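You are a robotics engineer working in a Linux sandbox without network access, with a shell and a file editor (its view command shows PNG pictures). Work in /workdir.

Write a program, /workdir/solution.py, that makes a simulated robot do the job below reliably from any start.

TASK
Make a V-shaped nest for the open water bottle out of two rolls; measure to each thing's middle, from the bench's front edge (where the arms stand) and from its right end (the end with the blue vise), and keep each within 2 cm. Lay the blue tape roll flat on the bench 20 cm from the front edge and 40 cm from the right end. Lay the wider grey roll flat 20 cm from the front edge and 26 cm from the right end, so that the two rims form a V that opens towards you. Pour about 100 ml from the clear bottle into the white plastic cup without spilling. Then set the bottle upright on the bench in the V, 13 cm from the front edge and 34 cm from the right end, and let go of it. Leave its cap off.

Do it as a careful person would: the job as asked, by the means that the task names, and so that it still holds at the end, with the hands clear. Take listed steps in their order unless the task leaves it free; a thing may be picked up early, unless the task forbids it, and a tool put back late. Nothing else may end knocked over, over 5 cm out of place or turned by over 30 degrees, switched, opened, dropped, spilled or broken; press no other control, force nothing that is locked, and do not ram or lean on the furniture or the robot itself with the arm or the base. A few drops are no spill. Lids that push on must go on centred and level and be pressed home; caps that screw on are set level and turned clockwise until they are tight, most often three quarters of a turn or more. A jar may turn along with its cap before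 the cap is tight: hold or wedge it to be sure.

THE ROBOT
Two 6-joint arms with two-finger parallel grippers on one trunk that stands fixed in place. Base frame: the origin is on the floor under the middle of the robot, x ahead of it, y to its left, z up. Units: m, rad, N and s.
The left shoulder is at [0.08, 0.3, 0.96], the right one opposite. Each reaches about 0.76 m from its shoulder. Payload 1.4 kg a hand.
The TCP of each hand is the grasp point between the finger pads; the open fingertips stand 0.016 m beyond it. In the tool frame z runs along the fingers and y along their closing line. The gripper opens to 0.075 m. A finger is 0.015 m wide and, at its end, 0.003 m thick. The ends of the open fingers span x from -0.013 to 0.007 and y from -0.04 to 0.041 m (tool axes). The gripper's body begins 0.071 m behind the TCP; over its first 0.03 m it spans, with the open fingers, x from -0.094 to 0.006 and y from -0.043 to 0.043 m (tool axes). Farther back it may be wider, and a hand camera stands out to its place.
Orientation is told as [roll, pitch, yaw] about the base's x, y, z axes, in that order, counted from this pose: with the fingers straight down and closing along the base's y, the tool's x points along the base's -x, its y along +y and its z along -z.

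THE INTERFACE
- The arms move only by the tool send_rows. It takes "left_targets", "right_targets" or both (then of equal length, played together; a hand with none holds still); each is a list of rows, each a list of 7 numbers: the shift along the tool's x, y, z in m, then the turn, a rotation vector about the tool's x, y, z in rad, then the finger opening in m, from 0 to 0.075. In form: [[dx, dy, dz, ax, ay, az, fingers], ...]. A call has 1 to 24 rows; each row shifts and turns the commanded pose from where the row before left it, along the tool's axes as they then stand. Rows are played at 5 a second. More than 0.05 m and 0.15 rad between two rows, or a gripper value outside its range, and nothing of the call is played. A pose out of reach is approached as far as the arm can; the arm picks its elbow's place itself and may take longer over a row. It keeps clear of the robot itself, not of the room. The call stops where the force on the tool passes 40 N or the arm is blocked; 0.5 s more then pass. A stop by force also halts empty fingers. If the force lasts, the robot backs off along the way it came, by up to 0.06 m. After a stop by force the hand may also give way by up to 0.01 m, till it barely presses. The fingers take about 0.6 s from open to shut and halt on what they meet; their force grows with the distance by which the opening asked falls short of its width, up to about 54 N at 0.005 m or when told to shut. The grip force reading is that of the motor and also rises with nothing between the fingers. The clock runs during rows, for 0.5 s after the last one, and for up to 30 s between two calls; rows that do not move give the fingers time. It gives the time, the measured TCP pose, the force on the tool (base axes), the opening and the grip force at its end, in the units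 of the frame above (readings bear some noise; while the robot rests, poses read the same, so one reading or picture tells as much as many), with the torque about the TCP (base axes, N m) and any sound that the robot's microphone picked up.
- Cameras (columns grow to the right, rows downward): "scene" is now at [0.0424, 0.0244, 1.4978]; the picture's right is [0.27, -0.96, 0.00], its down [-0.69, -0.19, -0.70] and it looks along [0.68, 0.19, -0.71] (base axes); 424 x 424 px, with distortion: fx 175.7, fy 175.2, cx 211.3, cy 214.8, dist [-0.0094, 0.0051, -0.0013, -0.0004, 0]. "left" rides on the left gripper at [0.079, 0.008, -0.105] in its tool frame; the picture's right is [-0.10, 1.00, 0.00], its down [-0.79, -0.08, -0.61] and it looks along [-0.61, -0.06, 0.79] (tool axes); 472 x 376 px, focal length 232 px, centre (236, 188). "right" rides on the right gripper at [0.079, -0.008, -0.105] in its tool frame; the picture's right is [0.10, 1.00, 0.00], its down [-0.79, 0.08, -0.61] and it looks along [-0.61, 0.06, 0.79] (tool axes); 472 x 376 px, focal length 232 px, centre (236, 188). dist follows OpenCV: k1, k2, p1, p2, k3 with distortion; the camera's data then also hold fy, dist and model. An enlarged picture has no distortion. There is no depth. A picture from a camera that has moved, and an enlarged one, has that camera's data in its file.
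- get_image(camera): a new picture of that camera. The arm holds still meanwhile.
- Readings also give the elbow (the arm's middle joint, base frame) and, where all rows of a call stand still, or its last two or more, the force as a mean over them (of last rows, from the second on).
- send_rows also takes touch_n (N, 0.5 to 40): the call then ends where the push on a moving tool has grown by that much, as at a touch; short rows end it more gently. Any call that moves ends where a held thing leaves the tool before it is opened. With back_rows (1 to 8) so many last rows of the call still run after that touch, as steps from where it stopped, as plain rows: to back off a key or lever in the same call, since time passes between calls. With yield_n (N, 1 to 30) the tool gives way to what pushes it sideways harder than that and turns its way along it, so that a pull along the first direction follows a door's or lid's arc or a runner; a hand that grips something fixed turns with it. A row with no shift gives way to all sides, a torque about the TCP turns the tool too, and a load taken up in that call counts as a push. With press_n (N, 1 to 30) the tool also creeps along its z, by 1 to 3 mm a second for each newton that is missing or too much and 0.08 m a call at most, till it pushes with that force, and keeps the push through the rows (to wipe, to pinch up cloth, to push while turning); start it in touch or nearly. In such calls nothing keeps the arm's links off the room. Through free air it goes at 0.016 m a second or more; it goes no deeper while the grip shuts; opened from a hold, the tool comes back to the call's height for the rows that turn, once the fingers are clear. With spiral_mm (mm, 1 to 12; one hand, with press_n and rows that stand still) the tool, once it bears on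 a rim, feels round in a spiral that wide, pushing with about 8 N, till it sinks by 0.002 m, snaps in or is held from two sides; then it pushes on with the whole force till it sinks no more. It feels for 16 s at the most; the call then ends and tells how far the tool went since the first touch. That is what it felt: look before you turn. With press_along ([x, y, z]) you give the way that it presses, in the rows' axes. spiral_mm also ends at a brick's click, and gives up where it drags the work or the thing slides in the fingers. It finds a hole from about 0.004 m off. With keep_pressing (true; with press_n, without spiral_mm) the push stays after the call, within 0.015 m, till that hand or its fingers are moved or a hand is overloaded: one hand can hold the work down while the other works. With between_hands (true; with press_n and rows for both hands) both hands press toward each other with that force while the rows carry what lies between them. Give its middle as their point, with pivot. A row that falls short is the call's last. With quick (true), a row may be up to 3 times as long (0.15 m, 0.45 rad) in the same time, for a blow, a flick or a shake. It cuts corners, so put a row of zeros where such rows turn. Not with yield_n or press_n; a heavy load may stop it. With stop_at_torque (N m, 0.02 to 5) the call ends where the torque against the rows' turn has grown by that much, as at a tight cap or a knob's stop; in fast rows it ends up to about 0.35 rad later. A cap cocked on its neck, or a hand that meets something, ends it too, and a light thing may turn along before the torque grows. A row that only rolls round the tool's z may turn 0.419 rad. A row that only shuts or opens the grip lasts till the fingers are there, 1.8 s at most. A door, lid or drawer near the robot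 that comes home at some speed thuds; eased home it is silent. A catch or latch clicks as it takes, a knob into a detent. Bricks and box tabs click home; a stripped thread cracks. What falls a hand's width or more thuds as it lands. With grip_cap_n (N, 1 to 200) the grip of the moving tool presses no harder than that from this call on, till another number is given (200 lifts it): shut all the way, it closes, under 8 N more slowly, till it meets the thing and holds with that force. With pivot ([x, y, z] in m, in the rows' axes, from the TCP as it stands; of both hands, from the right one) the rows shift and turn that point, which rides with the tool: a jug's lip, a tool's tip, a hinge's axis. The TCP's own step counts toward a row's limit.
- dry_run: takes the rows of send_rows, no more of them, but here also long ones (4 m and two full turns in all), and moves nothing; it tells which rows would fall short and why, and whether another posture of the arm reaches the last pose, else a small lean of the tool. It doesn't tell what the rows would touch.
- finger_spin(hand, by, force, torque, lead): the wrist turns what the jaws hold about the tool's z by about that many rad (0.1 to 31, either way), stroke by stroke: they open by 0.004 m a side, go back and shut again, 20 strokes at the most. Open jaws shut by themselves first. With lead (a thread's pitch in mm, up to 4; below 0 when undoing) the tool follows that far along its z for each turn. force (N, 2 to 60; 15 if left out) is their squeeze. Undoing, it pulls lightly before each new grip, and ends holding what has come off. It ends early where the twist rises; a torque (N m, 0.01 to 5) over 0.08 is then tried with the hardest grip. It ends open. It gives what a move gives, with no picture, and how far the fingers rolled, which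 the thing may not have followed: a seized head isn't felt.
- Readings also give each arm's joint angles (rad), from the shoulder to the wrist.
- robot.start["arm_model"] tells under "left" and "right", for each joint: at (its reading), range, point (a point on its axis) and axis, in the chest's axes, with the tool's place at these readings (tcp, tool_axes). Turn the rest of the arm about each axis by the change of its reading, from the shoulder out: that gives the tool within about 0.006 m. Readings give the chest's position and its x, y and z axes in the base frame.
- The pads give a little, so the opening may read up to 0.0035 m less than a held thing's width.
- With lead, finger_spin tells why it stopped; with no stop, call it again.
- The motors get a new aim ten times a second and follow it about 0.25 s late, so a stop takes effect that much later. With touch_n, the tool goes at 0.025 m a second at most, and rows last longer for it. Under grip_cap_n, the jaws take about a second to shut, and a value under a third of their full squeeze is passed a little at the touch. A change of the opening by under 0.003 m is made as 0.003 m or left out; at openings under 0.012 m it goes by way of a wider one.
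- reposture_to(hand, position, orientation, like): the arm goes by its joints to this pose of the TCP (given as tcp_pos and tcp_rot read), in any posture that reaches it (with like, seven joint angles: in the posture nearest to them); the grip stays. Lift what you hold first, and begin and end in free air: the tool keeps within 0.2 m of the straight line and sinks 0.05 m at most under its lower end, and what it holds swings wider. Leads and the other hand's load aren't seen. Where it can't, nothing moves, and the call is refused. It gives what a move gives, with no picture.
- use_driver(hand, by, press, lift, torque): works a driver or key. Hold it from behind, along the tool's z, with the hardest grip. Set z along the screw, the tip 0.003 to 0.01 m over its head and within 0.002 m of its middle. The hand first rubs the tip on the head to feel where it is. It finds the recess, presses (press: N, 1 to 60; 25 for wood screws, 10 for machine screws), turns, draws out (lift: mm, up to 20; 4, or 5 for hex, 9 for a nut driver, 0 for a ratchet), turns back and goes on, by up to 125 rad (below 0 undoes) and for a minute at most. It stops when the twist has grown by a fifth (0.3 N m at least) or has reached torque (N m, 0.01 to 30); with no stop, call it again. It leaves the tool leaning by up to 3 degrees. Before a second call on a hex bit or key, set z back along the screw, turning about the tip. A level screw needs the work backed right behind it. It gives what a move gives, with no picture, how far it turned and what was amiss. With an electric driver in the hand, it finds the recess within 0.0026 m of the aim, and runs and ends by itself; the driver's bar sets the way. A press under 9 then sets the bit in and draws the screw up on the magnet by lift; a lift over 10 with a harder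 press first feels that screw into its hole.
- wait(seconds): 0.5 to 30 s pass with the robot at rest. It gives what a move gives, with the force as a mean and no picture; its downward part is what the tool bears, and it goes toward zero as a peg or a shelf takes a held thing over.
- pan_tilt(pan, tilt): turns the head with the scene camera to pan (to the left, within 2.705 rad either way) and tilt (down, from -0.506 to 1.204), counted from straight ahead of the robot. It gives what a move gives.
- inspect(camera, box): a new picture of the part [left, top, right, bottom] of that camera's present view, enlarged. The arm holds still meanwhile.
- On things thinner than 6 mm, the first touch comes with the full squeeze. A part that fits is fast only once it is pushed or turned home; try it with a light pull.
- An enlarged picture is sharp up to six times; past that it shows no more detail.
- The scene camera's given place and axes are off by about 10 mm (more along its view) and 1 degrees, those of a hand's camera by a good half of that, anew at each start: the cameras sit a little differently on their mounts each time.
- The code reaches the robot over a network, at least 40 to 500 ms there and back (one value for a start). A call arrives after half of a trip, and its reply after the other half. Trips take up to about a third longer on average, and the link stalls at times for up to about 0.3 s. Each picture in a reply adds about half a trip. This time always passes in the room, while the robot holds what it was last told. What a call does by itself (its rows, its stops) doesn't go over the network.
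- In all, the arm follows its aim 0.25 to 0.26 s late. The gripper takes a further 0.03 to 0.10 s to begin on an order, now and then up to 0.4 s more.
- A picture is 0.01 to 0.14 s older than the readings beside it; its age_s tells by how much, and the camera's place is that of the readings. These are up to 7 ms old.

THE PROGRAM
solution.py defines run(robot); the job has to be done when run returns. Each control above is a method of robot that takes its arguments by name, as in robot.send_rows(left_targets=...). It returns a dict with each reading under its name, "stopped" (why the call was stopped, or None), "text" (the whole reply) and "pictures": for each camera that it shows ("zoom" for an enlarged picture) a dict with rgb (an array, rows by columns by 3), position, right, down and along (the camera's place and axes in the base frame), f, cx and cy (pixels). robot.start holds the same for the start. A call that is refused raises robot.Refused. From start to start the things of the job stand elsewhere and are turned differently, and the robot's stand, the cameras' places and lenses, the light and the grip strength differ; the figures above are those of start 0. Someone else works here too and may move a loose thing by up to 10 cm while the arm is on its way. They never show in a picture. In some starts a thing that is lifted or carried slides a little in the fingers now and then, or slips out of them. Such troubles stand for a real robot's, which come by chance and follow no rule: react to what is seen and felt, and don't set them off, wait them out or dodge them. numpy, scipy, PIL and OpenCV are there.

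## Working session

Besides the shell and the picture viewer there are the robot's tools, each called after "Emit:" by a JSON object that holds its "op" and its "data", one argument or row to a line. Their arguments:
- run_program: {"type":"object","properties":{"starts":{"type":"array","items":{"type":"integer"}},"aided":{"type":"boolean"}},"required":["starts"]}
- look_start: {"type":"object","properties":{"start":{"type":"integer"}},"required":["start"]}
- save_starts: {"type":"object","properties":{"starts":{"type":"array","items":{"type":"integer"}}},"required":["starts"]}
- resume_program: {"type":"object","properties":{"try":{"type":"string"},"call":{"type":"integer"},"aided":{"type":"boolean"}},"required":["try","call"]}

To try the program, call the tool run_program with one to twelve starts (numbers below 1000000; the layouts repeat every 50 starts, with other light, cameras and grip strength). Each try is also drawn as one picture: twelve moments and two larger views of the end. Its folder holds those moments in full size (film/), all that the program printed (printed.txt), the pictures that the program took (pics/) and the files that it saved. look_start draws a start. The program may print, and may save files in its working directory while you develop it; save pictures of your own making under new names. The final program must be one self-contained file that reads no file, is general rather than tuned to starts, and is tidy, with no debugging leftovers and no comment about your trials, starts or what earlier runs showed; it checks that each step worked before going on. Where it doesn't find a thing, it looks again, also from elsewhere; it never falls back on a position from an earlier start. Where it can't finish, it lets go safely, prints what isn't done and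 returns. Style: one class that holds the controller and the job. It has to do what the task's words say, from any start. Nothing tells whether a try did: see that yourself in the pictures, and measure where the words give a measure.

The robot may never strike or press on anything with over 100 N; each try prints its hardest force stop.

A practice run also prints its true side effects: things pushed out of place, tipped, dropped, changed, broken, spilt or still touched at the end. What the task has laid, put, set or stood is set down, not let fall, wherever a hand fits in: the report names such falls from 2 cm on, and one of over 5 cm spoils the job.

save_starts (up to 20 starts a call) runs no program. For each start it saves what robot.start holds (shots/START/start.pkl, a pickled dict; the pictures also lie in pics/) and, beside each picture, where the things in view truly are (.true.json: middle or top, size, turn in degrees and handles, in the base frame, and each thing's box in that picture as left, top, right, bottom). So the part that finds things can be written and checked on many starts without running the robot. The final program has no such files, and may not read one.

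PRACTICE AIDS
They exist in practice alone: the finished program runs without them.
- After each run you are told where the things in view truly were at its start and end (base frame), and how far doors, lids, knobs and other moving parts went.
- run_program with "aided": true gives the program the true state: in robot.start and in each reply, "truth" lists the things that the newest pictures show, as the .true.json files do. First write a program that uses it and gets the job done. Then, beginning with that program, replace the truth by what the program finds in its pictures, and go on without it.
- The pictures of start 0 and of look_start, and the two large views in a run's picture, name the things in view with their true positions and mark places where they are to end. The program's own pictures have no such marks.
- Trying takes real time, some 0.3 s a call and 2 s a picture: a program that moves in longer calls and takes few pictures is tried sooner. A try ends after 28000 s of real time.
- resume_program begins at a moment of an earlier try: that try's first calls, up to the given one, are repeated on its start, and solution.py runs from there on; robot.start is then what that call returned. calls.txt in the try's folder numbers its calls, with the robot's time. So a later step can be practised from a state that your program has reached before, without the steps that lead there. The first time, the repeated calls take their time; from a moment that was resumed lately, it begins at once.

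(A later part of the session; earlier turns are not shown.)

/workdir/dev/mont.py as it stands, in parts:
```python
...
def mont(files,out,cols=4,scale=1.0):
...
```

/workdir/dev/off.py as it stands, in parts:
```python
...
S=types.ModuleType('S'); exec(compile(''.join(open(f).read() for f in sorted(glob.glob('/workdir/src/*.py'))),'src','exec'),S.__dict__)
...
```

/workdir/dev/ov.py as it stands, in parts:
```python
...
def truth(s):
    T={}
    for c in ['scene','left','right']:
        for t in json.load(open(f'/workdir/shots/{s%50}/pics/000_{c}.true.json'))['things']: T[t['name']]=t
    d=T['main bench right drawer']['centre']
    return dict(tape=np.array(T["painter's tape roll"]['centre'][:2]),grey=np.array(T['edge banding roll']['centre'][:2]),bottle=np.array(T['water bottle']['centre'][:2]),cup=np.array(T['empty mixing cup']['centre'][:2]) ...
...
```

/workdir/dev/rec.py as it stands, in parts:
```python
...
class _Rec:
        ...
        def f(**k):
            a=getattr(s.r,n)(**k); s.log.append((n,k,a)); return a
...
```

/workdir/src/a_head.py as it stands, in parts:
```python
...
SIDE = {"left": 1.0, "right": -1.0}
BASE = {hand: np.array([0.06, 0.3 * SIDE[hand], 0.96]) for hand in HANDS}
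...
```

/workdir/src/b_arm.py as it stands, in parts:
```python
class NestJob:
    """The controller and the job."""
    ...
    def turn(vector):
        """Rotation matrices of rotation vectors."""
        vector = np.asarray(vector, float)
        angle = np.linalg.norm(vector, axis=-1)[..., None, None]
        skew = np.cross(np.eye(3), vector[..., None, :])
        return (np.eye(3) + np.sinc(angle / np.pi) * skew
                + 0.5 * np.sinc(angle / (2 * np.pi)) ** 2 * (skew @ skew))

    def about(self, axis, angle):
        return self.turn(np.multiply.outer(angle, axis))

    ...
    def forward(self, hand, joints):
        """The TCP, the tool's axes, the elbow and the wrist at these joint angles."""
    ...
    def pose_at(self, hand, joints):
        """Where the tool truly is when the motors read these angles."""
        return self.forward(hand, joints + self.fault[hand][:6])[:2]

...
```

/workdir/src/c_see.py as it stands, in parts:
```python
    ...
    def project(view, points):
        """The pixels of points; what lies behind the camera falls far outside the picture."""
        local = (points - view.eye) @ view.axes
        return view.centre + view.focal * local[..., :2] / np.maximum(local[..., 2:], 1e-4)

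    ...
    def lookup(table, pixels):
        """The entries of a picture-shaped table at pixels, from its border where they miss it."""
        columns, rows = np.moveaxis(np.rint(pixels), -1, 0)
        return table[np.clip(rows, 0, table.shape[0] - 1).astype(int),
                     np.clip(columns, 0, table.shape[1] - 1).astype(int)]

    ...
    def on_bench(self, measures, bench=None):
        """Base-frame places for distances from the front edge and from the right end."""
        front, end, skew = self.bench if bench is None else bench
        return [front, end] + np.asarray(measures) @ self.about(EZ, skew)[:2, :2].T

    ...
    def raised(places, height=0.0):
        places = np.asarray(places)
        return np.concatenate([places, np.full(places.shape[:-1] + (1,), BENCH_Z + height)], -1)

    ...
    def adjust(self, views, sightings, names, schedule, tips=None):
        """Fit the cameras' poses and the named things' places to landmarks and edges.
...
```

View /workdir/start0/pics/000_scene.png

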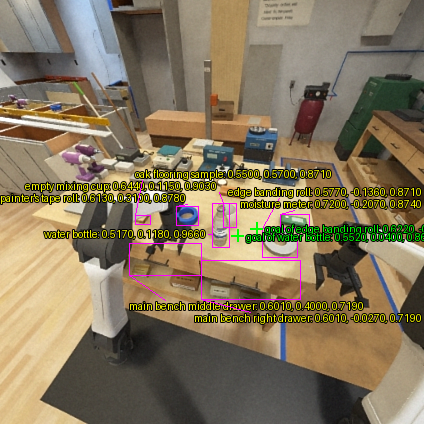

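```bash
cd /workdir; cat > dev/t5.py <<'EOF'
from off import *
def load(s):
    d,V,sg,tips=pickle.load(open(f'dev/e{s}.pkl','rb')); j=S.NestJob.__new__(S.NestJob); j.__dict__=d
    return j,V,sg,tips
if __name__=='__main__':
  for s in (104,111,108):
    j,V,sg,tips=load(s); T=truth(s)
    for it in range(3):
        e=j.adjust(V,sg,S.THINGS,[(.7,2)]*4,tips); print(s,np.degrees(j.bench[2]).round(2),j.bench[:2]-T['corner'],np.degrees(np.std([v.play for v in V],0)))
    for h in S.HANDS:
        print(h,np.array([(j.pose_at(h,v.joints)[0]-j.forward(h,v.joints)[0])*1e3 for v in V if v.hand==h]).round().tolist())
        sh,lens=j.mount[h]; f=j.fault[h]; loc=(tips[h][0]-sh-f[6:9])@(j.turn(f[9:])@lens); print('  tip res',(V[0].centre+232*loc[:,:2]/loc[:,2:]-tips[h][1]).ravel())
  j,V,sg,tips=load(103); ims=[]
  for i in (0,1,4,6,7,10,11,12):
    v=V[i]; P=j.raised(j.on_bench(np.c_[np.zeros(40),np.linspace(0,.8,40)])); px=j.project(v,P); ok=j.lookup(v.free,px)
    if not ok.any(): continue
    c=px[ok][ok.sum()//3].astype(int); k=8
    im=np.pad(v.rgb,((30,30),(30,30),(0,0)))[c[1]+5:c[1]+55,c[0]+5:c[0]+55]; im=cv2.resize(im,None,fx=k,fy=k,interpolation=cv2.INTER_CUBIC)
    for du,col in((0,(255,0,0)),(.004,(0,0,255))):
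        for u in j.project(v,j.raised(j.on_bench(np.c_[np.full(160,du),np.linspace(0,.8,160)]))):
            if abs(u).max()<1000: cv2.circle(im,tuple(((u-c+25+.5)*k).astype(int).tolist()),1,col,-1)
    ims.append(im)
  mont(ims,'pics/a.png',4)
EOF
python dev/t5.py
```

```text
104 -3.23 [-0.031 -0.022] [0.319 0.354 0.321 0.236 0.327 0.302]
104 -3.23 [-0.031 -0.022] [0.315 0.35  0.327 0.235 0.324 0.303]
104 -3.22 [-0.031 -0.022] [0.317 0.347 0.327 0.237 0.323 0.306]
left [[-4.0, -14.0, 8.0], [-7.0, -13.0, 8.0], [-0.0, -17.0, 8.0], [-6.0, -18.0, 5.0], [-2.0, -31.0, 16.0], [-15.0, -14.0, 9.0], [-19.0, -11.0, 9.0]]
  tip res [-0.266  0.462  0.479  0.416]
right [[-23.0, -15.0, -16.0], [-15.0, -25.0, -21.0], [-19.0, -24.0, -22.0], [-8.0, -30.0, -19.0], [-19.0, -34.0, -28.0], [-6.0, -16.0, -12.0], [1.0, -12.0, -24.0]]
  tip res [0.016 0.679 0.154 0.591]
111 0.9 [0.005 0.011] [0.334 0.219 0.294 0.238 0.37  0.261]
111 0.88 [0.005 0.011] [0.34  0.214 0.299 0.236 0.365 0.26 ]
111 0.89 [0.005 0.011] [0.338 0.214 0.303 0.237 0.362 0.258]
left [[-5.0, 7.0, -5.0], [-2.0, 10.0, -5.0], [-5.0, 9.0, -1.0], [-2.0, 8.0, -1.0], [-5.0, 10.0, -0.0], [-4.0, 4.0, -5.0], [-3.0, 3.0, -6.0]]
  tip res [-0.295  0.272  0.6    0.998]
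right [[-2.0, 7.0, 5.0], [-4.0, 7.0, 5.0], [-4.0, 6.0, 2.0], [-5.0, 0.0, 1.0], [-4.0, 11.0, 10.0], [-6.0, 5.0, 9.0], [-8.0, 2.0, 9.0]]
  tip res [-0.473  0.551  0.027  0.37 ]
108 -0.65 [ 0.003 -0.003] [0.392 0.27  0.373 0.273 0.359 0.274]
108 -0.64 [ 0.003 -0.003] [0.396 0.273 0.401 0.283 0.368 0.275]
108 -0.64 [ 0.003 -0.003] [0.398 0.276 0.411 0.285 0.371 0.276]
left [[12.0, -2.0, 5.0], [9.0, -5.0, 12.0], [5.0, -4.0, 17.0], [1.0, -9.0, 19.0], [5.0, -14.0, 18.0], [5.0, -8.0, -1.0], [2.0, -3.0, 9.0]]
  tip res [-0.35   0.743  0.952  0.777]
right [[4.0, -3.0, 1.0], [3.0, -1.0, 3.0], [3.0, -1.0, 5.0], [2.0, 2.0, 3.0], [2.0, -5.0, 8.0], [-1.0, -2.0, 1.0], [-3.0, -0.0, 2.0]]
  tip res [-0.417  0.954  0.131  0.333]
```

View /workdir/pics/a.png

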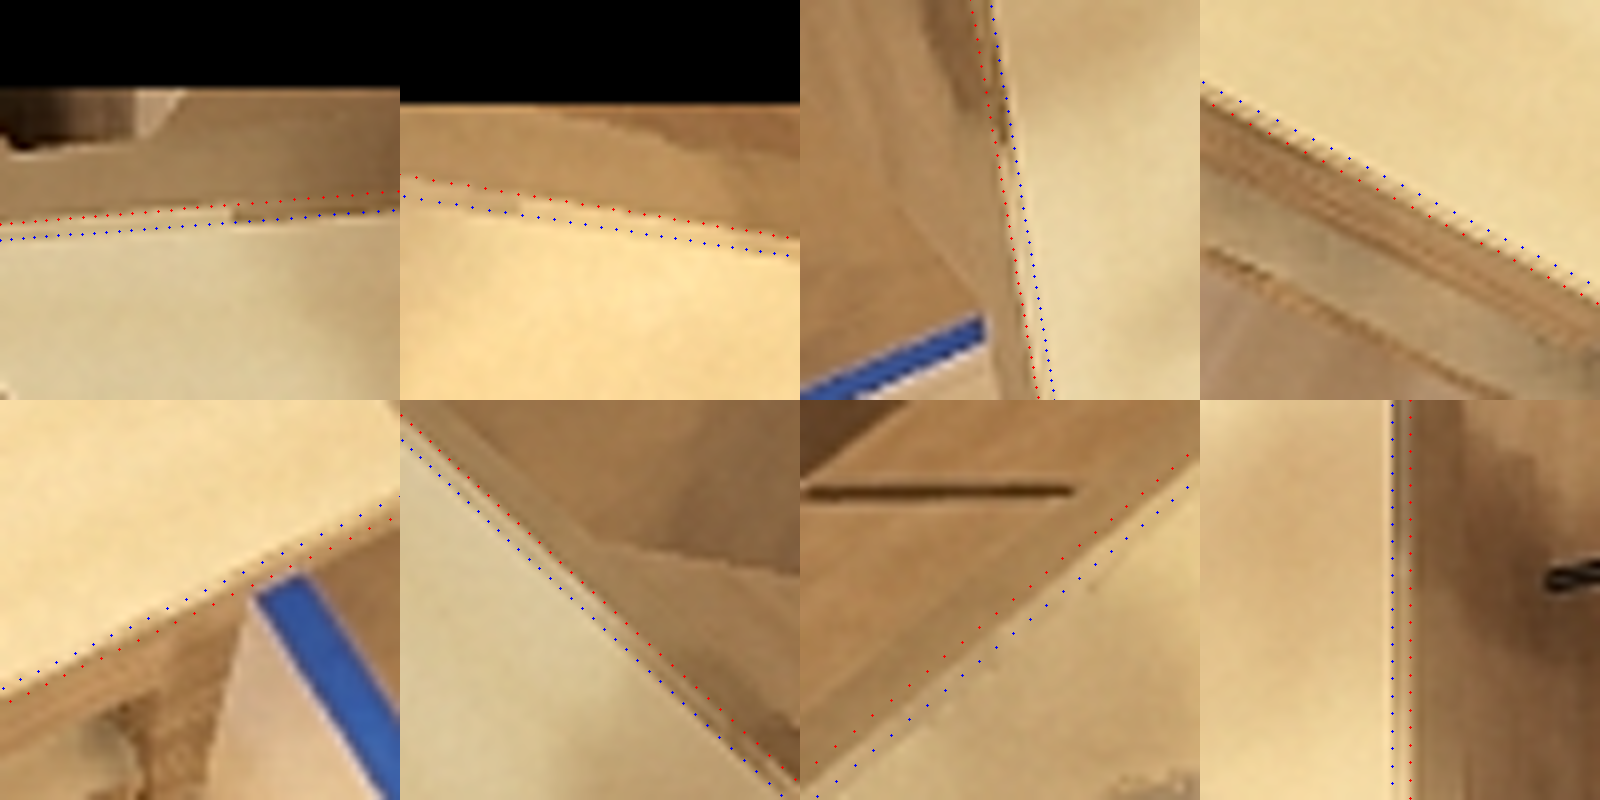

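```bash
cd /workdir; cat > dev/t6.py <<'EOF'
from t5 import *
from scipy.spatial.transform import Rotation as Ro
out={}
for s in STARTS:
    j,V,sg,tips=load(s); T=truth(s)
    S.PLAY_SPREAD=0.2
    e=j.adjust(V,sg,S.THINGS,[(.7,r) for r in (3,3,2,2,2,2)],tips)
    # similarity to truth (plane kept)
    A=np.array([j.place[n] for n in ('tape','grey','bottle')]+[j.bench[:2]]); B=np.array([T[n] for n in ('tape','grey','bottle')]+[T['corner']-[.004,0]])
    a=(A-A.mean(0))@[1,1j]; b=(B-B.mean(0))@[1,1j]; z=(a.conj()*b).sum()/(abs(a)**2).sum()
    Rz=j.about(S.EZ,np.angle(z)); o=np.append(A.mean(0),.86); o2=np.append(B.mean(0),.86)
    print(s,np.median(e).round(3),'scale',abs(z).round(4),'rot',np.degrees(np.angle(z)).round(2),'skew',np.degrees(j.bench[2]+np.angle(z)).round(2),(abs(a*z-b)*1e3).round(1))
    out[s]=(j.mount,[(v.hand,v.joints,o2+abs(z)*Rz@(v.eye-o),Rz@v.axes) for v in V],tips)
pickle.dump(out,open('dev/poses.pkl','wb'))
EOF
python dev/t6.py
```

```text
100 0.266 scale 0.9959 rot 0.18 skew 0.03 [0.4 0.7 0.3 0.5]
101 0.265 scale 0.9971 rot -0.02 skew 0.05 [0.5 1.  0.4 0.7]
102 0.263 scale 0.9955 rot 0.02 skew 0.07 [0.3 1.3 0.3 1. ]
103 0.272 scale 0.9968 rot 0.02 skew 0.08 [0.9 1.1 0.9 1.1]
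104 0.242 scale 0.9946 rot 0.46 skew 0.06 [0.4 1.  0.1 0.8]
105 0.259 scale 0.9966 rot 0.24 skew 0.07 [0.6 1.1 0.5 1. ]
106 0.248 scale 0.9976 rot 0.05 skew 0.03 [0.5 0.9 0.3 0.5]
108 0.288 scale 0.9973 rot 0.17 skew 0.08 [0.8 1.  0.7 0.9]
109 0.251 scale 0.9967 rot -0.12 skew 0.04 [0.5 1.  0.4 0.7]
111 0.273 scale 0.9977 rot -0.05 skew 0.07 [0.5 1.  0.5 1. ]
```

```bash
cd /workdir; cat > dev/t7.py <<'EOF'
from t5 import *
from scipy.spatial.transform import Rotation as Ro
from scipy.optimize import least_squares
D=pickle.load(open('dev/poses.pkl','rb')); j=load(100)[0]
def fit(h,mount,P,model):
    q=np.array([p[1] for p in P]); eye=np.array([p[2] for p in P]); ax=np.array([p[3] for p in P]); j.mount=mount
    sp=np.r_[S.FAULT_SPREAD,[.01*('b' in model)]*3,[.04*('r' in model)]*3,[.04*('t' in model)]*3,[.01*('t' in model)]*3]+1e-9
    def pose(x):
        tcp,axes=j.forward(h,q+x[:6])[:2]
        tcp=tcp+axes@x[21:24]; axes=axes@j.turn(x[18:21])
        sh,lens=mount[h]; e=tcp+axes@(sh+x[6:9]); a=axes@j.turn(x[9:12])@lens
        R=j.turn(x[15:18]); return S.BASE[h]+x[12:15]+(e-S.BASE[h])@R.T,R@a
    def res(y):
        x=y*sp; e,a=pose(x); return np.r_[((e-eye)/.002).ravel(),(Ro.from_matrix(a@ax.transpose(0,2,1)).as_rotvec()/.005).ravel(),y]
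    r=least_squares(res,np.zeros(len(sp))); n=len(P)*3
    return r.x*sp,r.fun[:n].reshape(-1,3)*2,np.degrees(r.fun[n:2*n].reshape(-1,3)*.005)
if __name__=='__main__':
  for model in ('','b','r','br'):
    R=[];A=[];X=[]
    for s,(mount,P,tips) in D.items():
        for h in S.HANDS:
            x,r,a=fit(h,mount,[p for p in P if p[0]==h],model); R.append(r);A.append(a);X.append(x)
            if model in('','br'): print(s,h[0],np.degrees(x[:6]).round(1),(x[6:9]*1e3).round(1),np.degrees(x[9:12]).round(1),(x[12:15]*1e3).round(1),np.degrees(x[15:18]).round(1),r.std().round(2),a.std().round(2))
    print(model,np.std(R,(0,1)),np.std(A,(0,1)))
    if model=='':
      for k in(0,1): print(np.c_[np.mean(R[k::2],0),np.mean(A[k::2],0)].round(2))
EOF
python dev/t7.py
```

```text
100 l [-0.8 -0.1  0.3  0.4  1.5 -1.3] [ 2.1  0.5 -3.7] [-0.1 -0.9 -0.1] [-0.  0. -0.] [-0. -0.  0.] 1.69 0.16
100 r [-0.8 -0.2  0.4  1.5  0.5 -0.7] [-3.7 -1.3  8.1] [ 0.1 -0.1 -0. ] [0. 0. 0.] [ 0.  0. -0.] 3.13 0.29
101 l [-1.3 -0.5  0.8 -0.6  2.6 -0.6] [-6.8  1.  -2.7] [ 0.5  0.2 -0.1] [-0. -0.  0.] [-0. -0.  0.] 2.14 0.21
101 r [ 0.1 -0.8  1.  -0.3 -0.6  1.7] [ 0.7 -2.4 -6.8] [ 0.1 -0.4  0.2] [0. 0. 0.] [ 0. -0.  0.] 1.16 0.18
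102 l [-1.3 -0.3  0.3 -0.6  2.9  0.7] [-1.5  0.1  2.8] [ 0.3 -0.7  0.1] [-0.  0. -0.] [-0. -0. -0.] 2.88 0.21
102 r [-0.6 -0.3  1.3  0.1  0.5 -0.2] [-0.7  0.7  0.9] [ 0.2  0.3 -0. ] [ 0.  0. -0.] [ 0.  0. -0.] 1.95 0.34
103 l [-0.1 -0.7  0.9 -0.6 -0.9  1.8] [  8.4  -0.7 -17. ] [0.3 0.1 0.2] [ 0.  0. -0.] [-0. -0.  0.] 1.57 0.19
103 r [ 1.1 -1.4  1.8 -2.5 -2.6 -3.5] [  7.2  -2.5 -10.1] [-0.3 -0.5 -0.3] [-0. -0. -0.] [-0. -0.  0.] 3.31 0.16
104 l [-0.2 -2.3  2.3 -3.1 -1.2  1.8] [  5.6   4.7 -15.3] [ 0.2 -0.5  0.1] [-0.  0.  0.] [-0. -0.  0.] 2.8 0.17
104 r [-1.1  2.5 -1.7  6.   0.8  0. ] [-9.3 -1.3 15.3] [ 0.6 -0.3  0. ] [ 0. -0.  0.] [ 0. -0.  0.] 4.57 0.37
105 l [-1.1 -0.9  0.6 -0.3  2.5 -0.6] [  0.5  -0.5 -15.2] [ 0.1 -0.5 -0. ] [-0. -0. -0.] [-0. -0. -0.] 2.08 0.16
105 r [ 0.4 -0.5  1.1  0.3 -0.3 -2.4] [ 0.7 -6.8 -1. ] [-0.3 -0.3 -0.1] [-0. -0.  0.] [ 0. -0. -0.] 2.68 0.17
106 l [-0.3 -0.6  0.6  0.   0.7 -4. ] [-2.7  0.2  1.6] [-0.6  0.  -0.4] [-0. -0.  0.] [ 0.  0. -0.] 1.14 0.17
106 r [-0.1 -0.2  0.8  0.4  0.8  0.2] [-8.7 -1.2  3.8] [-0.5 -0.4  0.1] [-0. -0. -0.] [ 0.  0. -0.] 1.53 0.2
108 l [-2.4 -1.2  0.9 -3.5  4.5  1.5] [  5.8   1.3 -18.3] [ 0.2 -0.9  0.1] [-0.  0. -0.] [ 0. -0. -0.] 3.34 0.27
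108 r [ 0.3 -1.3  1.8 -2.1  0.5 -2.8] [-0.4  0.9  4.1] [-0.7 -0.4 -0.3] [-0. -0. -0.] [-0.  0.  0.] 2.05 0.15
109 l [ 0.6  0.   0.7  0.4 -2.5 -0.3] [-2.9 -2.9  3.6] [0.6 0.1 0. ] [0. 0. 0.] [ 0. -0.  0.] 1.29 0.23
109 r [-0.1 -0.5  1.1 -0.1 -0.  -0.4] [ 5.9  0.3 -8.5] [-0.2  0.2 -0. ] [-0.  0. -0.] [ 0. -0.  0.] 1.31 0.21
111 l [-0.9 -0.3  0.3  0.7  1.4  1.9] [-0.5  8.5 -3.5] [ 0.  -0.6 -0. ] [ 0.  0. -0.] [ 0.  0. -0.] 2.0 0.22
111 r [-0.4 -2.5  3.1 -2.9  0.9  4.4] [ -0.7  -0.8 -13.3] [ 0.1 -0.   0.4] [-0.  0.  0.] [ 0.  0. -0.] 1.9 0.22
 [2.127 3.238 1.533] [0.196 0.237 0.229]
[[-0.13  0.67  0.39  0.2   0.1  -0.45]
 [ 1.33  3.7   0.6  -0.19 -0.01 -0.23]
 [ 1.14  1.15 -0.48  0.1   0.08  0.21]
 [ 3.14  4.42  1.4  -0.22  0.1   0.03]
 [-1.34 -3.67 -0.27 -0.03 -0.27  0.05]
 [ 0.54  1.27 -0.57  0.14  0.07  0.03]
 [ 2.14  1.65 -0.43 -0.1   0.11  0.09]]
[[-1.79  1.49  0.1   0.08  0.02  0.13]
 [ 0.51  0.99  1.13  0.17  0.21 -0.03]
 [-0.45  0.45  0.93 -0.07  0.11 -0.37]
 [ 1.36  1.21  0.97  0.11  0.45 -0.06]
 [-2.26  1.64 -0.26 -0.21 -0.44 -0.28]
 [-0.81  0.3  -1.    0.03 -0.17 -0.09]
 [ 1.2   1.48 -1.64 -0.12 -0.03  0.19]]
b [1.458 1.473 1.264] [0.164 0.206 0.2  ]
r [1.755 1.674 1.452] [0.155 0.21  0.208]
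100 l [-0.4  1.  -1.1  1.2  1.4 -1.4] [ 2.   0.  -2.2] [-0.1 -0.9 -0.1] [-0.3  2.  -2.7] [-0.  -0.5 -0.4] 1.34 0.15
100 r [-0.4 -0.5  2.4  0.5  0.9 -0.2] [-3.  -1.4  7.6] [-0.  -0.1  0. ] [ 3.7 -3.3  3.1] [-0.4 -0.9 -0.4] 2.74 0.27
101 l [-0.3  1.5 -1.   0.3  1.8 -0.6] [-7.7  0.9  1.9] [ 0.4  0.1 -0.1] [-4.8  1.2 -1.8] [ 0.1 -1.2 -0.3] 0.75 0.14
101 r [ 0.1  0.1  0.5 -0.2 -0.6  2.1] [ 0.2 -2.1 -3.7] [-0.  -0.4  0.2] [-2.4 -4.9  0.6] [-0.2 -0.6  0.1] 0.78 0.16
102 l [-0.3  0.9  0.8 -1.1  1.9  0.7] [-2.5  0.7  7.7] [ 0.2 -0.8  0. ] [-5.2  0.7  3.4] [ 0.1 -1.3 -0.3] 1.06 0.17
102 r [ 0.1  0.2  1.6  0.2 -0.1  0.3] [-0.5  1.5  3.3] [-0.   0.1 -0. ] [ 3.3 -6.4  0.6] [ 0.1 -0.9  0.1] 1.17 0.18
103 l [ 0.1  1.1 -0.8 -0.1 -1.3  1.6] [  7.3  -0.7 -11.9] [0.3 0.1 0.2] [-7.1  4.1 -0.4] [ 0.2 -0.8  0.1] 0.78 0.14
103 r [ 0.2  0.1  1.1 -2.8 -1.8 -3.7] [ 5.  -3.3 -2.6] [-0.1 -0.4 -0.3] [-12.4  -1.    3.8] [-0.1 -0.6  0.2] 1.57 0.21
104 l [ 0.2  0.2 -0.5 -2.7 -1.9  1.8] [ 2.6  5.4 -5.7] [ 0.1 -0.5  0.1] [-18.4   4.6   1.5] [ 0.3 -0.2  0.2] 0.81 0.16
104 r [ 0.3  0.3  1.   5.5 -0.2  1.2] [-5.9  0.3  7.4] [-0.  -0.4  0.1] [19.8 -7.7 -2.6] [-0.4 -0.2  0.3] 1.13 0.15
105 l [-0.3 -0.1  1.  -0.8  1.9 -0.5] [ -0.7   0.1 -10.7] [-0.1 -0.6 -0. ] [-6.1  0.3  3.8] [ 0.  -0.7 -0.3] 1.08 0.15
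105 r [ 0.6  0.5 -1.   1.5 -1.  -2. ] [ 0.7 -5.7  0.4] [-0.5 -0.4 -0.1] [ 1.  -5.2 -4.3] [ 0.1 -0.2  0.6] 1.65 0.15
106 l [-0.1  0.1  0.4  0.   0.5 -4.3] [-2.9  0.   3.5] [-0.5 -0.  -0.4] [-1.2  3.2  0.4] [ 0.2 -0.7 -0.1] 0.69 0.15
106 r [0.1 0.6 0.1 0.9 0.8 0.8] [-8.1 -0.5  4.4] [-0.7 -0.5  0.1] [ 3.6 -5.6 -2.2] [-0.3 -1.   0.1] 0.79 0.12
108 l [-0.6  0.8 -1.  -3.4  3.3  2.1] [ 2.1  2.4 -7.9] [-0.1 -0.8  0.1] [-19.5  -1.2   3.3] [ 0.  -0.2 -0.6] 0.78 0.17
108 r [-0.   0.5 -0.2 -1.3  1.  -2.7] [-1.4  1.   8.6] [-0.6 -0.4 -0.3] [-6.  -3.  -1.7] [-0.1 -0.8 -0. ] 0.97 0.15
109 l [ 0.3  0.7  1.   0.4 -2.9 -0.6] [-2.2 -3.2  3.8] [ 0.7 -0.   0. ] [ 3.5  2.9 -0.5] [ 0.3 -1.2  0.3] 0.85 0.12
109 r [ 0.2  0.3  0.4  0.4 -0.3 -0.1] [ 5.8  0.9 -6. ] [-0.3  0.1 -0. ] [ 0.7 -4.5 -0.9] [ 0.1 -0.7  0.2] 0.68 0.14
111 l [-0.1  0.8 -0.1  0.9  0.4  1.7] [-0.4  8.6 -2.6] [-0.  -0.6 -0. ] [-0.5  1.5 -0.9] [ 0.5 -1.1 -0.1] 0.7 0.15
111 r [ 0.1 -0.4  0.2 -1.8  0.3  4.7] [-2.8  0.1 -4.5] [-0.1 -0.1  0.4] [-10.5  -8.4  -1. ] [ 0.2 -0.3  0.1] 0.91 0.16
br [1.282 1.273 0.885] [0.116 0.199 0.164]
```

```bash
cd /workdir; cat > dev/t8.py <<'EOF'
from t5 import *
from scipy.spatial.transform import Rotation as Ro
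from scipy.optimize import least_squares
D=pickle.load(open('dev/poses.pkl','rb')); j=load(100)[0]
def fit(h,mount,P,model):
    q=np.array([p[1] for p in P]); eye=np.array([p[2] for p in P]); ax=np.array([p[3] for p in P]); j.mount=mount
    sp=np.r_[S.FAULT_SPREAD,[.012*('b' in model)]*3,[.01*('r' in model)]*3,[.04*('w' in model)]*6]+1e-9
    if 'w' in model: sp[:6]=.01
    if 's' in model: sp[:3]=.01
    def pose(x):
        tcp,axes=j.forward(h,q+x[:6])[:2]
        axes=j.forward(h,q+x[:6]+x[18:24]*[0,0,0,1,1,1])[1]
        sh,lens=mount[h]; e=tcp+axes@(sh+x[6:9]); a=axes@j.turn(x[9:12])@lens
        R=j.turn(x[15:18]); return S.BASE[h]+x[12:15]+(e-S.BASE[h])@R.T,R@a,tcp+x[12:15]
    def res(y):
        x=y*sp; e,a,_=pose(x); return np.r_[((e-eye)/.001).ravel(),(Ro.from_matrix(a@ax.transpose(0,2,1)).as_rotvec()/.003).ravel(),y]
    r=least_squares(res,np.zeros(len(sp))); n=len(P)*3
    return r.x*sp,r.fun[:n].reshape(-1,3),np.degrees(r.fun[n:2*n].reshape(-1,3)*.003),pose(r.x*sp)[2]-j.forward(h,q)[0]
if __name__=='__main__':
  for model in ('','w','bs','wb'):
    R=[];A=[];X=[]
    for s,(mount,P,tips) in D.items():
        for h in S.HANDS:
            x,r,a,d=fit(h,mount,[p for p in P if p[0]==h],model); R.append(r);A.append(a);X.append(x)
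            if model in('bs',): print(s,h[0],np.degrees(x[:6]).round(1),(x[6:9]*1e3).round(1),np.degrees(x[9:12]).round(1),(x[12:15]*1e3).round(1),r.std().round(2),a.std().round(2),'dTCP',(d.mean(0)*1e3).round(),(d.std(0)*1e3).round())
    print(model,np.std(R,(0,1)),np.std(A,(0,1)))
    if model=='bs':
      for k in(0,1): print(np.c_[np.mean(R[k::2],0),np.mean(A[k::2],0),np.std(R[k::2],0),np.std(A[k::2],0)].round(2))
EOF
python dev/t8.py
```

```text
 [2.073 3.21  1.508] [0.207 0.248 0.239]
w [2.173 2.599 1.621] [0.182 0.233 0.227]
100 l [-1.   0.4 -0.7  0.8  1.6 -1.4] [ 1.9  0.3 -3. ] [-0.1 -0.9 -0.1] [-1.1  1.4 -1.7] 1.45 0.17 dTCP [-2. -0. -2.] [1. 2. 2.]
100 r [-1.  -0.4  1.2  0.9  0.7 -0.8] [-4.5 -1.6 10.7] [ 0.1 -0.  -0. ] [-3.  -0.4  3.8] 2.85 0.32 dTCP [-5. -5. -3.] [2. 2. 2.]
101 l [-0.7  0.6 -0.7 -0.3  2.1 -0.3] [-8.9  1.3  2.6] [ 0.4  0.2 -0.1] [-10.2  -0.2   0.9] 1.33 0.21 dTCP [-6. -0.  2.] [2. 1. 3.]
101 r [ 0.2 -0.1  0.3 -0.2 -0.7  1.8] [-0.3 -2.3 -3. ] [ 0.1 -0.4  0.2] [-5.5 -3.2  1.2] 1.06 0.17 dTCP [-5. -3.  1.] [1. 1. 0.]
102 l [-0.5  0.4  0.4 -1.4  2.2  1.1] [-4.2  1.1 10.1] [ 0.1 -0.7  0.1] [-13.   -0.7   5.8] 1.5 0.25 dTCP [-7.  0.  5.] [2. 2. 3.]
102 r [ 0.1  0.   0.9  0.2 -0.2  0.2] [-1.3  1.4  4.3] [-0.   0.2 -0. ] [-1.5 -6.6  1.3] 1.38 0.24 dTCP [-1. -6. -4.] [1. 0. 1.]
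103 l [ 0.2  0.5 -0.4 -0.5 -1.1  1.9] [  7.1  -0.4 -12.7] [0.2 0.1 0.2] [-9.   1.4  0.9] 1.02 0.18 dTCP [-7. -1.  2.] [1. 2. 1.]
103 r [ 0.2  0.1  0.8 -2.9 -1.8 -3.9] [ 4.3 -3.5 -1.4] [-0.  -0.4 -0.3] [-16.7  -0.3   4.8] 1.56 0.23 dTCP [-8. -2.  7.] [2. 3. 5.]
104 l [ 0.5  0.1 -0.2 -3.  -1.8  2.1] [ 2.2  5.6 -4.4] [ 0.  -0.5  0.1] [-21.    3.2   3. ] 0.84 0.16 dTCP [-15.   0.  11.] [4. 3. 2.]
104 r [ 0.5  0.3  0.4  6.1 -0.4  0.9] [-6.4  0.3  8. ] [ 0.1 -0.4  0.1] [19.6 -4.7 -3.7] 1.24 0.15 dTCP [  7.  -8. -21.] [6. 5. 6.]
105 l [-0.6 -0.3  0.6 -0.9  2.1 -0.3] [ -1.1   0.2 -10.7] [-0.1 -0.5 -0. ] [-9.4 -0.5  4.2] 1.31 0.17 dTCP [-8.  1.  4.] [2. 1. 3.]
105 r [ 1.1  0.2 -0.7  1.3 -1.  -2. ] [ 0.7 -5.8 -0.1] [-0.5 -0.3 -0.1] [ 1.1 -5.3 -3.9] 1.66 0.15 dTCP [-2. -3. -4.] [1. 3. 2.]
106 l [-0.2 -0.1  0.1 -0.   0.7 -4. ] [-3.8  0.2  5.1] [-0.6  0.  -0.4] [-5.4  1.8  1.6] 0.95 0.17 dTCP [-6.  1.  2.] [2. 2. 1.]
106 r [ 0.3  0.2 -0.1  0.8  0.5  0.4] [-9.3 -0.8  6. ] [-0.6 -0.4  0.1] [-1.5 -3.6 -0.5] 1.25 0.18 dTCP [-3. -1. -3.] [1. 1. 1.]
108 l [-1.1  0.5 -0.4 -3.9  3.3  2.2] [ 2.   2.7 -7.9] [-0.1 -0.8  0.1] [-21.1  -1.5   5. ] 0.86 0.16 dTCP [-9. -3. 14.] [4. 3. 7.]
108 r [ 0.   0.2 -0.2 -1.6  0.8 -2.9] [-2.5  0.6 10.7] [-0.6 -0.3 -0.3] [-11.4  -2.5   0.5] 1.25 0.15 dTCP [-7.  0.  4.] [2. 2. 2.]
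109 l [ 0.7  0.2  0.5  0.3 -2.6 -0.2] [-3.5 -2.8  5.5] [0.6 0.1 0. ] [-2.5  0.7  1. ] 1.22 0.23 dTCP [-3. -2. -3.] [2. 2. 4.]
109 r [ 0.4 -0.   0.2  0.2 -0.4 -0.2] [ 5.7  0.8 -6.8] [-0.3  0.2 -0. ] [-1.2 -4.2 -0.6] 0.87 0.17 dTCP [-2. -3. -2.] [0. 1. 1.]
111 l [-0.2  0.1 -0.1  0.7  0.8  2.3] [-1.5  9.1 -1.7] [-0.2 -0.6  0. ] [-5.5 -2.9  0.8] 1.32 0.21 dTCP [-6. -1. -1.] [0. 1. 2.]
111 r [ 0.2 -0.4  0.  -2.   0.3  4.7] [-3.1  0.1 -3.8] [-0.1 -0.   0.4] [-13.   -9.9  -0.2] 0.89 0.16 dTCP [-12.  -6.   7.] [2. 3. 3.]
bs [1.476 1.312 1.283] [0.169 0.217 0.205]
[[-1.17 -0.36  0.27  0.09  0.06 -0.34  0.55  0.59  0.33  0.1   0.06  0.07]
 [ 0.15  0.31  1.62 -0.18  0.07 -0.13  0.25  0.35  0.64  0.16  0.09  0.1 ]
 [ 0.98 -0.23  0.57  0.13  0.11  0.29  0.39  0.74  0.97  0.07  0.1   0.08]
 [ 1.27  1.25 -0.01 -0.27  0.26  0.04  0.4   0.55  0.45  0.15  0.14  0.11]
 [-1.37 -1.1  -0.37  0.1  -0.32  0.17  1.75  1.52  1.08  0.14  0.07  0.13]
 [-1.15  0.04 -1.78  0.03 -0.05  0.06  0.69  0.46  0.73  0.1   0.09  0.05]
 [ 1.35  0.09 -0.32 -0.    0.06  0.02  0.44  0.41  0.29  0.08  0.05  0.07]]
[[-1.44  0.35  0.26  0.02  0.04  0.22  0.97  1.02  0.28  0.1   0.07  0.14]
 [ 0.39  0.17  1.45  0.21  0.15  0.05  0.36  0.53  0.52  0.09  0.13  0.1 ]
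 [ 0.18 -1.41  0.83 -0.03  0.07 -0.3   0.4   1.03  1.57  0.08  0.1   0.1 ]
 [ 0.42 -0.59  0.62  0.1   0.33 -0.04  0.49  0.55  0.87  0.12  0.15  0.07]
 [-0.87  1.52 -0.6  -0.11 -0.42 -0.17  2.59  2.8   1.49  0.14  0.1   0.19]
 [-0.68  0.25 -1.23 -0.05 -0.08 -0.04  0.85  1.07  0.46  0.1   0.15  0.07]
 [ 2.03 -0.26 -1.33 -0.05 -0.    0.16  0.64  0.69  0.53  0.13  0.07  0.03]]
wb [1.299 1.323 1.188] [0.167 0.212 0.202]
```

```bash
cd /workdir; cat > dev/t9.py <<'EOF'
from t5 import *
from scipy.spatial.transform import Rotation as Ro
D=pickle.load(open('dev/poses.pkl','rb')); j=load(100)[0]
def grav(h,q):
    pr=q[...,None,:]+1e-5*np.eye(7,6,-1); tcp,axes,el,wr=j.forward(h,pr)
    com=tcp+axes@np.array([-.03,0,-.12]); z=1.0*com[...,2]+.9*wr[...,2]+1.0*el[...,2]
    return -(z[...,1:]-z[...,:1])/1e-5*9.81
def run(model):
    blocks=[]
    for s,(mount,P,tips) in D.items():
        for h in S.HANDS:
            p=[p for p in P if p[0]==h]; blocks.append((h,mount,np.array([a[1] for a in p]),np.array([a[2] for a in p]),np.array([a[3] for a in p]),tips[h]))
    sp=np.r_[[.01]*3,[.04]*3,[.007]*3,[.012]*3,[.012]*3]
    gs=np.r_[[.01*('g' in model)]*6,[.005*('k' in model)]*6,[.005*('d' in model)]*6,[.005*('t' in model)]*3,[.005*('B' in model)]*3]+1e-9
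    def res(b,x,g):
        h,mount,q,eye,ax,tp=b; tau=grav(h,q); dq=np.sign(np.diff(q,axis=0,prepend=[[0,-.3,1.8,1,0,0]]))
        tcp,axes=j.forward(h,q+x[:6]+g[:6]*tau+g[6:12]*np.tanh(tau/.05)+g[12:18]*dq)[:2]
        sh,lens=mount[h]; e=tcp+axes@(sh+x[6:9])+x[12:15]+g[21:24]*[1,S.SIDE[h],1]; a=axes@j.turn(x[9:12])@lens
        tip=tp[0]+g[18:21]*np.c_[np.ones(2),np.sign(tp[0][:,1]),np.ones(2)]
        loc=(tip-sh-x[6:9])@(j.turn(x[9:12])@lens); tr=([236,188]+232*loc[:,:2]/loc[:,2:]-tp[1]).ravel()
        return np.r_[((e-eye)/.001).ravel(),(Ro.from_matrix(a@ax.transpose(0,2,1)).as_rotvec()/.002).ravel(),tr/.5,x/sp]
    X=np.zeros((len(blocks),15)); G=np.zeros(len(gs))
    for it in range(4):
        n=X.size+len(G); J=[];R=[]
        for i,b in enumerate(blocks):
            r=res(b,X[i],G); A=np.zeros((len(r),n))
            for k in range(15): A[:,15*i+k]=(res(b,X[i]+1e-6*np.eye(15)[k],G)-r)/1e-6
            for k in np.flatnonzero(gs>1e-6): A[:,X.size+k]=(res(b,X[i],G+1e-6*np.eye(len(G))[k])-r)/1e-6
            J.append(A);R.append(r)
        J.append(np.c_[np.zeros((len(G),X.size)),np.diag(1/gs)]); st=np.linalg.lstsq(np.vstack(J),-np.concatenate(R+[G/gs]),rcond=1e-14)[0]
        X+=st[:X.size].reshape(X.shape); G+=st[X.size:]
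    R=np.array(R); print(model,'pos',R[:,:21].std().round(2),'deg',np.degrees(R[:,21:42].std()*.002).round(3),'tips',(R[:,42:46].std()*.5).round(2),'cost',(R**2).sum().round())
    print('  G',np.degrees(G[:18]).round(2),(G[18:]*1e3).round(1)); sc=np.r_[[57.3]*6,[1e3]*3,[57.3]*3,[1e3]*3]
    print('  mean',(X.mean(0)*sc).round(1),'\n  std',(X.std(0)*sc).round(1))
    return X*sc,R
for m in('','t','tg','tk','td','tgk','tgkd','tgkdB'): X,R=run(m)
print(X.round(1)); print(grav('left',np.array([p[1] for p in D[100][1] if p[0]=='left'])))
EOF
python dev/t9.py
```

```text
 pos 2.16 deg 0.193 tips 0.92 cost 3730.0
  G [0. 0. 0. 0. 0. 0. 0. 0. 0. 0. 0. 0. 0. 0. 0. 0. 0. 0.] [0. 0. 0. 0. 0. 0.]
  mean [ 0.  -0.4  0.6 -0.1  0.2 -0.  -3.4  0.4 -2.8 -0.1 -0.4  0.2 -2.8 -2.1 -0.7] 
  std [0.5 0.3 0.5 2.  1.5 2.4 4.5 2.8 7.2 0.3 0.3 0.4 8.1 2.3 2.2]
t pos 1.52 deg 0.183 tips 0.32 cost 2236.0
  G [-0. -0. -0.  0. -0.  0. -0.  0.  0. -0.  0. -0.  0.  0.  0.  0.  0. -0.] [ 4.  -0.1  2.1  0.   0.   0. ]
  mean [ 0.   0.2  0.1 -0.3  0.2 -0.  -1.3  0.4  0.5 -0.1 -0.3  0.2 -6.6 -2.   1.3] 
  std [0.6 0.3 0.5 2.  1.5 2.4 4.3 2.8 7.  0.3 0.3 0.4 8.2 3.5 2.2]
tg pos 1.5 deg 0.153 tips 0.33 cost 1904.0
  G [ 0.    0.    0.16  0.46 -0.48 -0.95  0.    0.    0.    0.    0.   -0.   -0.   -0.    0.    0.    0.   -0.  ] [0.8 1.1 6.4 0.  0.  0. ]
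  mean [ 0.  -0.1 -0.2 -0.7  0.2 -0.1 -1.9  0.4  1.1 -0.1 -0.4  0.2 -6.3 -2.1  1.9] 
  std [0.6 0.3 0.5 2.  1.5 2.4 4.4 2.9 7.2 0.3 0.3 0.4 8.2 3.5 2.2]
tk pos 1.49 deg 0.176 tips 0.32 cost 2119.0
  G [-0.    0.   -0.   -0.    0.    0.   -0.    0.12  0.04 -0.08  0.14 -0.12  0.    0.   -0.    0.   -0.   -0.  ] [ 4.9 -0.3  1.1  0.   0.   0. ]
  mean [ 0.   0.   0.  -0.2  0.2 -0.  -1.2  0.4  0.1 -0.1 -0.2  0.1 -6.5 -2.   0.9] 
  std [0.6 0.3 0.5 2.  1.5 2.4 4.3 2.8 7.  0.3 0.3 0.4 8.3 3.4 2.2]
td pos 1.55 deg 0.167 tips 0.33 cost 2096.0
  G [ 0.    0.    0.    0.   -0.    0.    0.    0.    0.   -0.   -0.    0.   -0.07  0.03 -0.02 -0.03  0.03  0.08] [2.7 0.5 4.2 0.  0.  0. ]
  mean [ 0.   0.1  0.1 -0.3  0.2 -0.  -1.4  0.4  0.6 -0.1 -0.3  0.2 -7.  -2.1  1.4] 
  std [0.5 0.3 0.5 2.  1.5 2.4 4.4 2.8 7.1 0.3 0.3 0.4 8.2 3.4 2.2]
tgk pos 1.46 deg 0.133 tips 0.33 cost 1656.0
  G [ 0.    0.01  0.12  0.47 -1.93 -0.44 -0.   -0.12 -0.09 -0.17  0.47 -0.09  0.    0.    0.    0.   -0.   -0.  ] [ 0.8  1.3  6.9  0.  -0.   0. ]
  mean [ 0.  -0.  -0.  -0.5  0.2 -0.1 -1.9  0.4  0.9 -0.1 -0.3  0.2 -6.4 -2.1  1.7] 
  std [0.5 0.3 0.5 2.  1.5 2.4 4.4 2.8 7.2 0.3 0.3 0.5 8.2 3.2 2.2]
tgkd pos 1.43 deg 0.127 tips 0.32 cost 1567.0
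  G [-0.    0.02  0.13  0.59 -2.96  0.25  0.   -0.21 -0.06 -0.19  0.68 -0.12  0.07 -0.03 -0.01  0.05 -0.06  0.07] [1.9 0.6 5.  0.  0.  0. ]
  mean [-0.  -0.  -0.  -0.6  0.2 -0.1 -2.1  0.4  1.  -0.1 -0.3  0.2 -6.1 -2.1  1.7] 
  std [0.5 0.3 0.5 2.  1.5 2.4 4.4 2.8 7.1 0.3 0.3 0.4 8.2 3.1 2.2]
tgkdB pos 1.43 deg 0.127 tips 0.32 cost 1562.0
  G [ 0.    0.02  0.13  0.6  -2.95  0.25 -0.   -0.2  -0.08 -0.19  0.68 -0.12  0.07 -0.03 -0.01  0.05 -0.06  0.07] [ 1.8  0.6  5.1 -4.8  1.7  1.4]
  mean [-0.  -0.  -0.  -0.6  0.2 -0.1 -2.1  0.4  1.1 -0.1 -0.3  0.2 -1.4 -2.1  0.4] 
  std [0.5 0.3 0.5 2.  1.5 2.4 4.4 2.8 7.1 0.3 0.3 0.4 8.2 2.3 2.2]
[[ -0.7   0.3  -0.8   0.5   1.4  -1.3   0.5   0.8  -0.9  -0.2  -0.9  -0.    2.2  -0.5  -1.7]
 [ -0.6  -0.6   1.    0.7   0.4  -1.2  -4.3   0.7   9.6   0.1  -0.1   0.5   4.6   0.5   1.7]
 [ -0.6   0.4  -0.8  -0.6   2.1   0.1  -9.9   0.3   3.2   0.3   0.2  -0.4  -4.7  -2.   -0.3]
 [  0.2  -0.3   0.2  -0.6  -0.7   1.4  -0.2  -1.8  -3.4   0.1  -0.4   0.5   0.8  -0.9   0.1]
 [ -0.6  -0.    0.4  -1.6   2.3   0.8  -5.    0.9   8.4   0.1  -0.7   0.3  -4.9  -3.    3.5]
 [  0.3  -0.1   0.7  -0.2  -0.3  -0.2  -2.2   2.2   5.9  -0.    0.2   0.4   2.7  -5.9   1. ]
 [  0.3   0.2  -0.5  -0.7  -1.2   1.5   5.8   0.3 -12.9   0.1   0.1   0.7  -2.7  -1.1  -0.7]
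 [  0.4  -0.2   0.7  -3.3  -1.9  -4.8   4.6  -1.5  -2.1   0.   -0.4   0.7 -10.    1.4   3.6]
 [  0.6  -0.3  -0.2  -3.3  -1.9   2.1   2.    5.5  -6.1  -0.   -0.5   0.1 -13.1   0.1   1.1]
 [  0.4   0.2   0.3   5.7  -0.3   0.4  -6.9   1.1   9.    0.2  -0.4   0.5  24.4  -3.   -4.2]
 [ -0.6  -0.4   0.4  -1.2   2.   -0.6  -1.6   0.2  -9.8  -0.1  -0.5   0.2  -4.2  -1.9   3.3]
 [  0.9   0.   -0.7   0.9  -0.8  -2.5   0.   -5.9   1.1  -0.4  -0.3   0.3   5.5  -2.8  -4. ]
 [ -0.2  -0.1  -0.2  -0.3   0.6  -4.1  -4.9   0.2   6.8  -0.6   0.   -0.2  -1.2   0.6   1.1]
 [  0.2   0.1  -0.2   0.4   0.5  -0.  -10.7  -0.2   8.3  -0.6  -0.4   0.5   1.9  -2.4  -0.5]
 [ -1.    0.2  -0.4  -4.2   3.1   2.1   0.2   2.8  -7.5  -0.2  -0.9   0.2 -15.5  -3.8   3.7]
 [ -0.    0.1  -0.3  -2.    0.8  -3.7  -3.4   1.7  12.6  -0.5  -0.3   0.4  -7.6  -1.1   0.3]
 [  0.6   0.3   0.1   0.   -2.6   0.1  -5.1  -3.9   9.    0.6   0.1  -0.3  -0.2   0.8   1.3]
 [  0.4  -0.    0.   -0.2  -0.4   0.2   4.9  -0.5  -4.2  -0.3   0.2  -0.4   1.7  -3.3  -0.3]
 [ -0.2  -0.1  -0.2   0.4   0.8   3.3  -1.9   6.9  -1.8  -0.3  -0.6  -1.    0.7  -5.   -0.5]
 [  0.2  -0.5   0.   -2.5   0.3   5.2  -3.6  -1.9  -3.   -0.   -0.   -0.1  -8.2  -7.9  -0.6]]
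[[-0.     2.521  4.434  0.498  0.192  0.064]
 [-0.     1.323  3.803  0.726  0.025  0.022]
 [-0.     1.862  3.478  0.818 -0.167 -0.103]
 [-0.     2.332  4.203  0.633 -0.31  -0.069]
 [-0.     8.678  5.358  1.061 -0.028 -0.072]
 [-0.     4.394  3.669  0.526  0.334  0.123]
 [-0.     0.941  2.006  0.963  0.126  0.115]]
```

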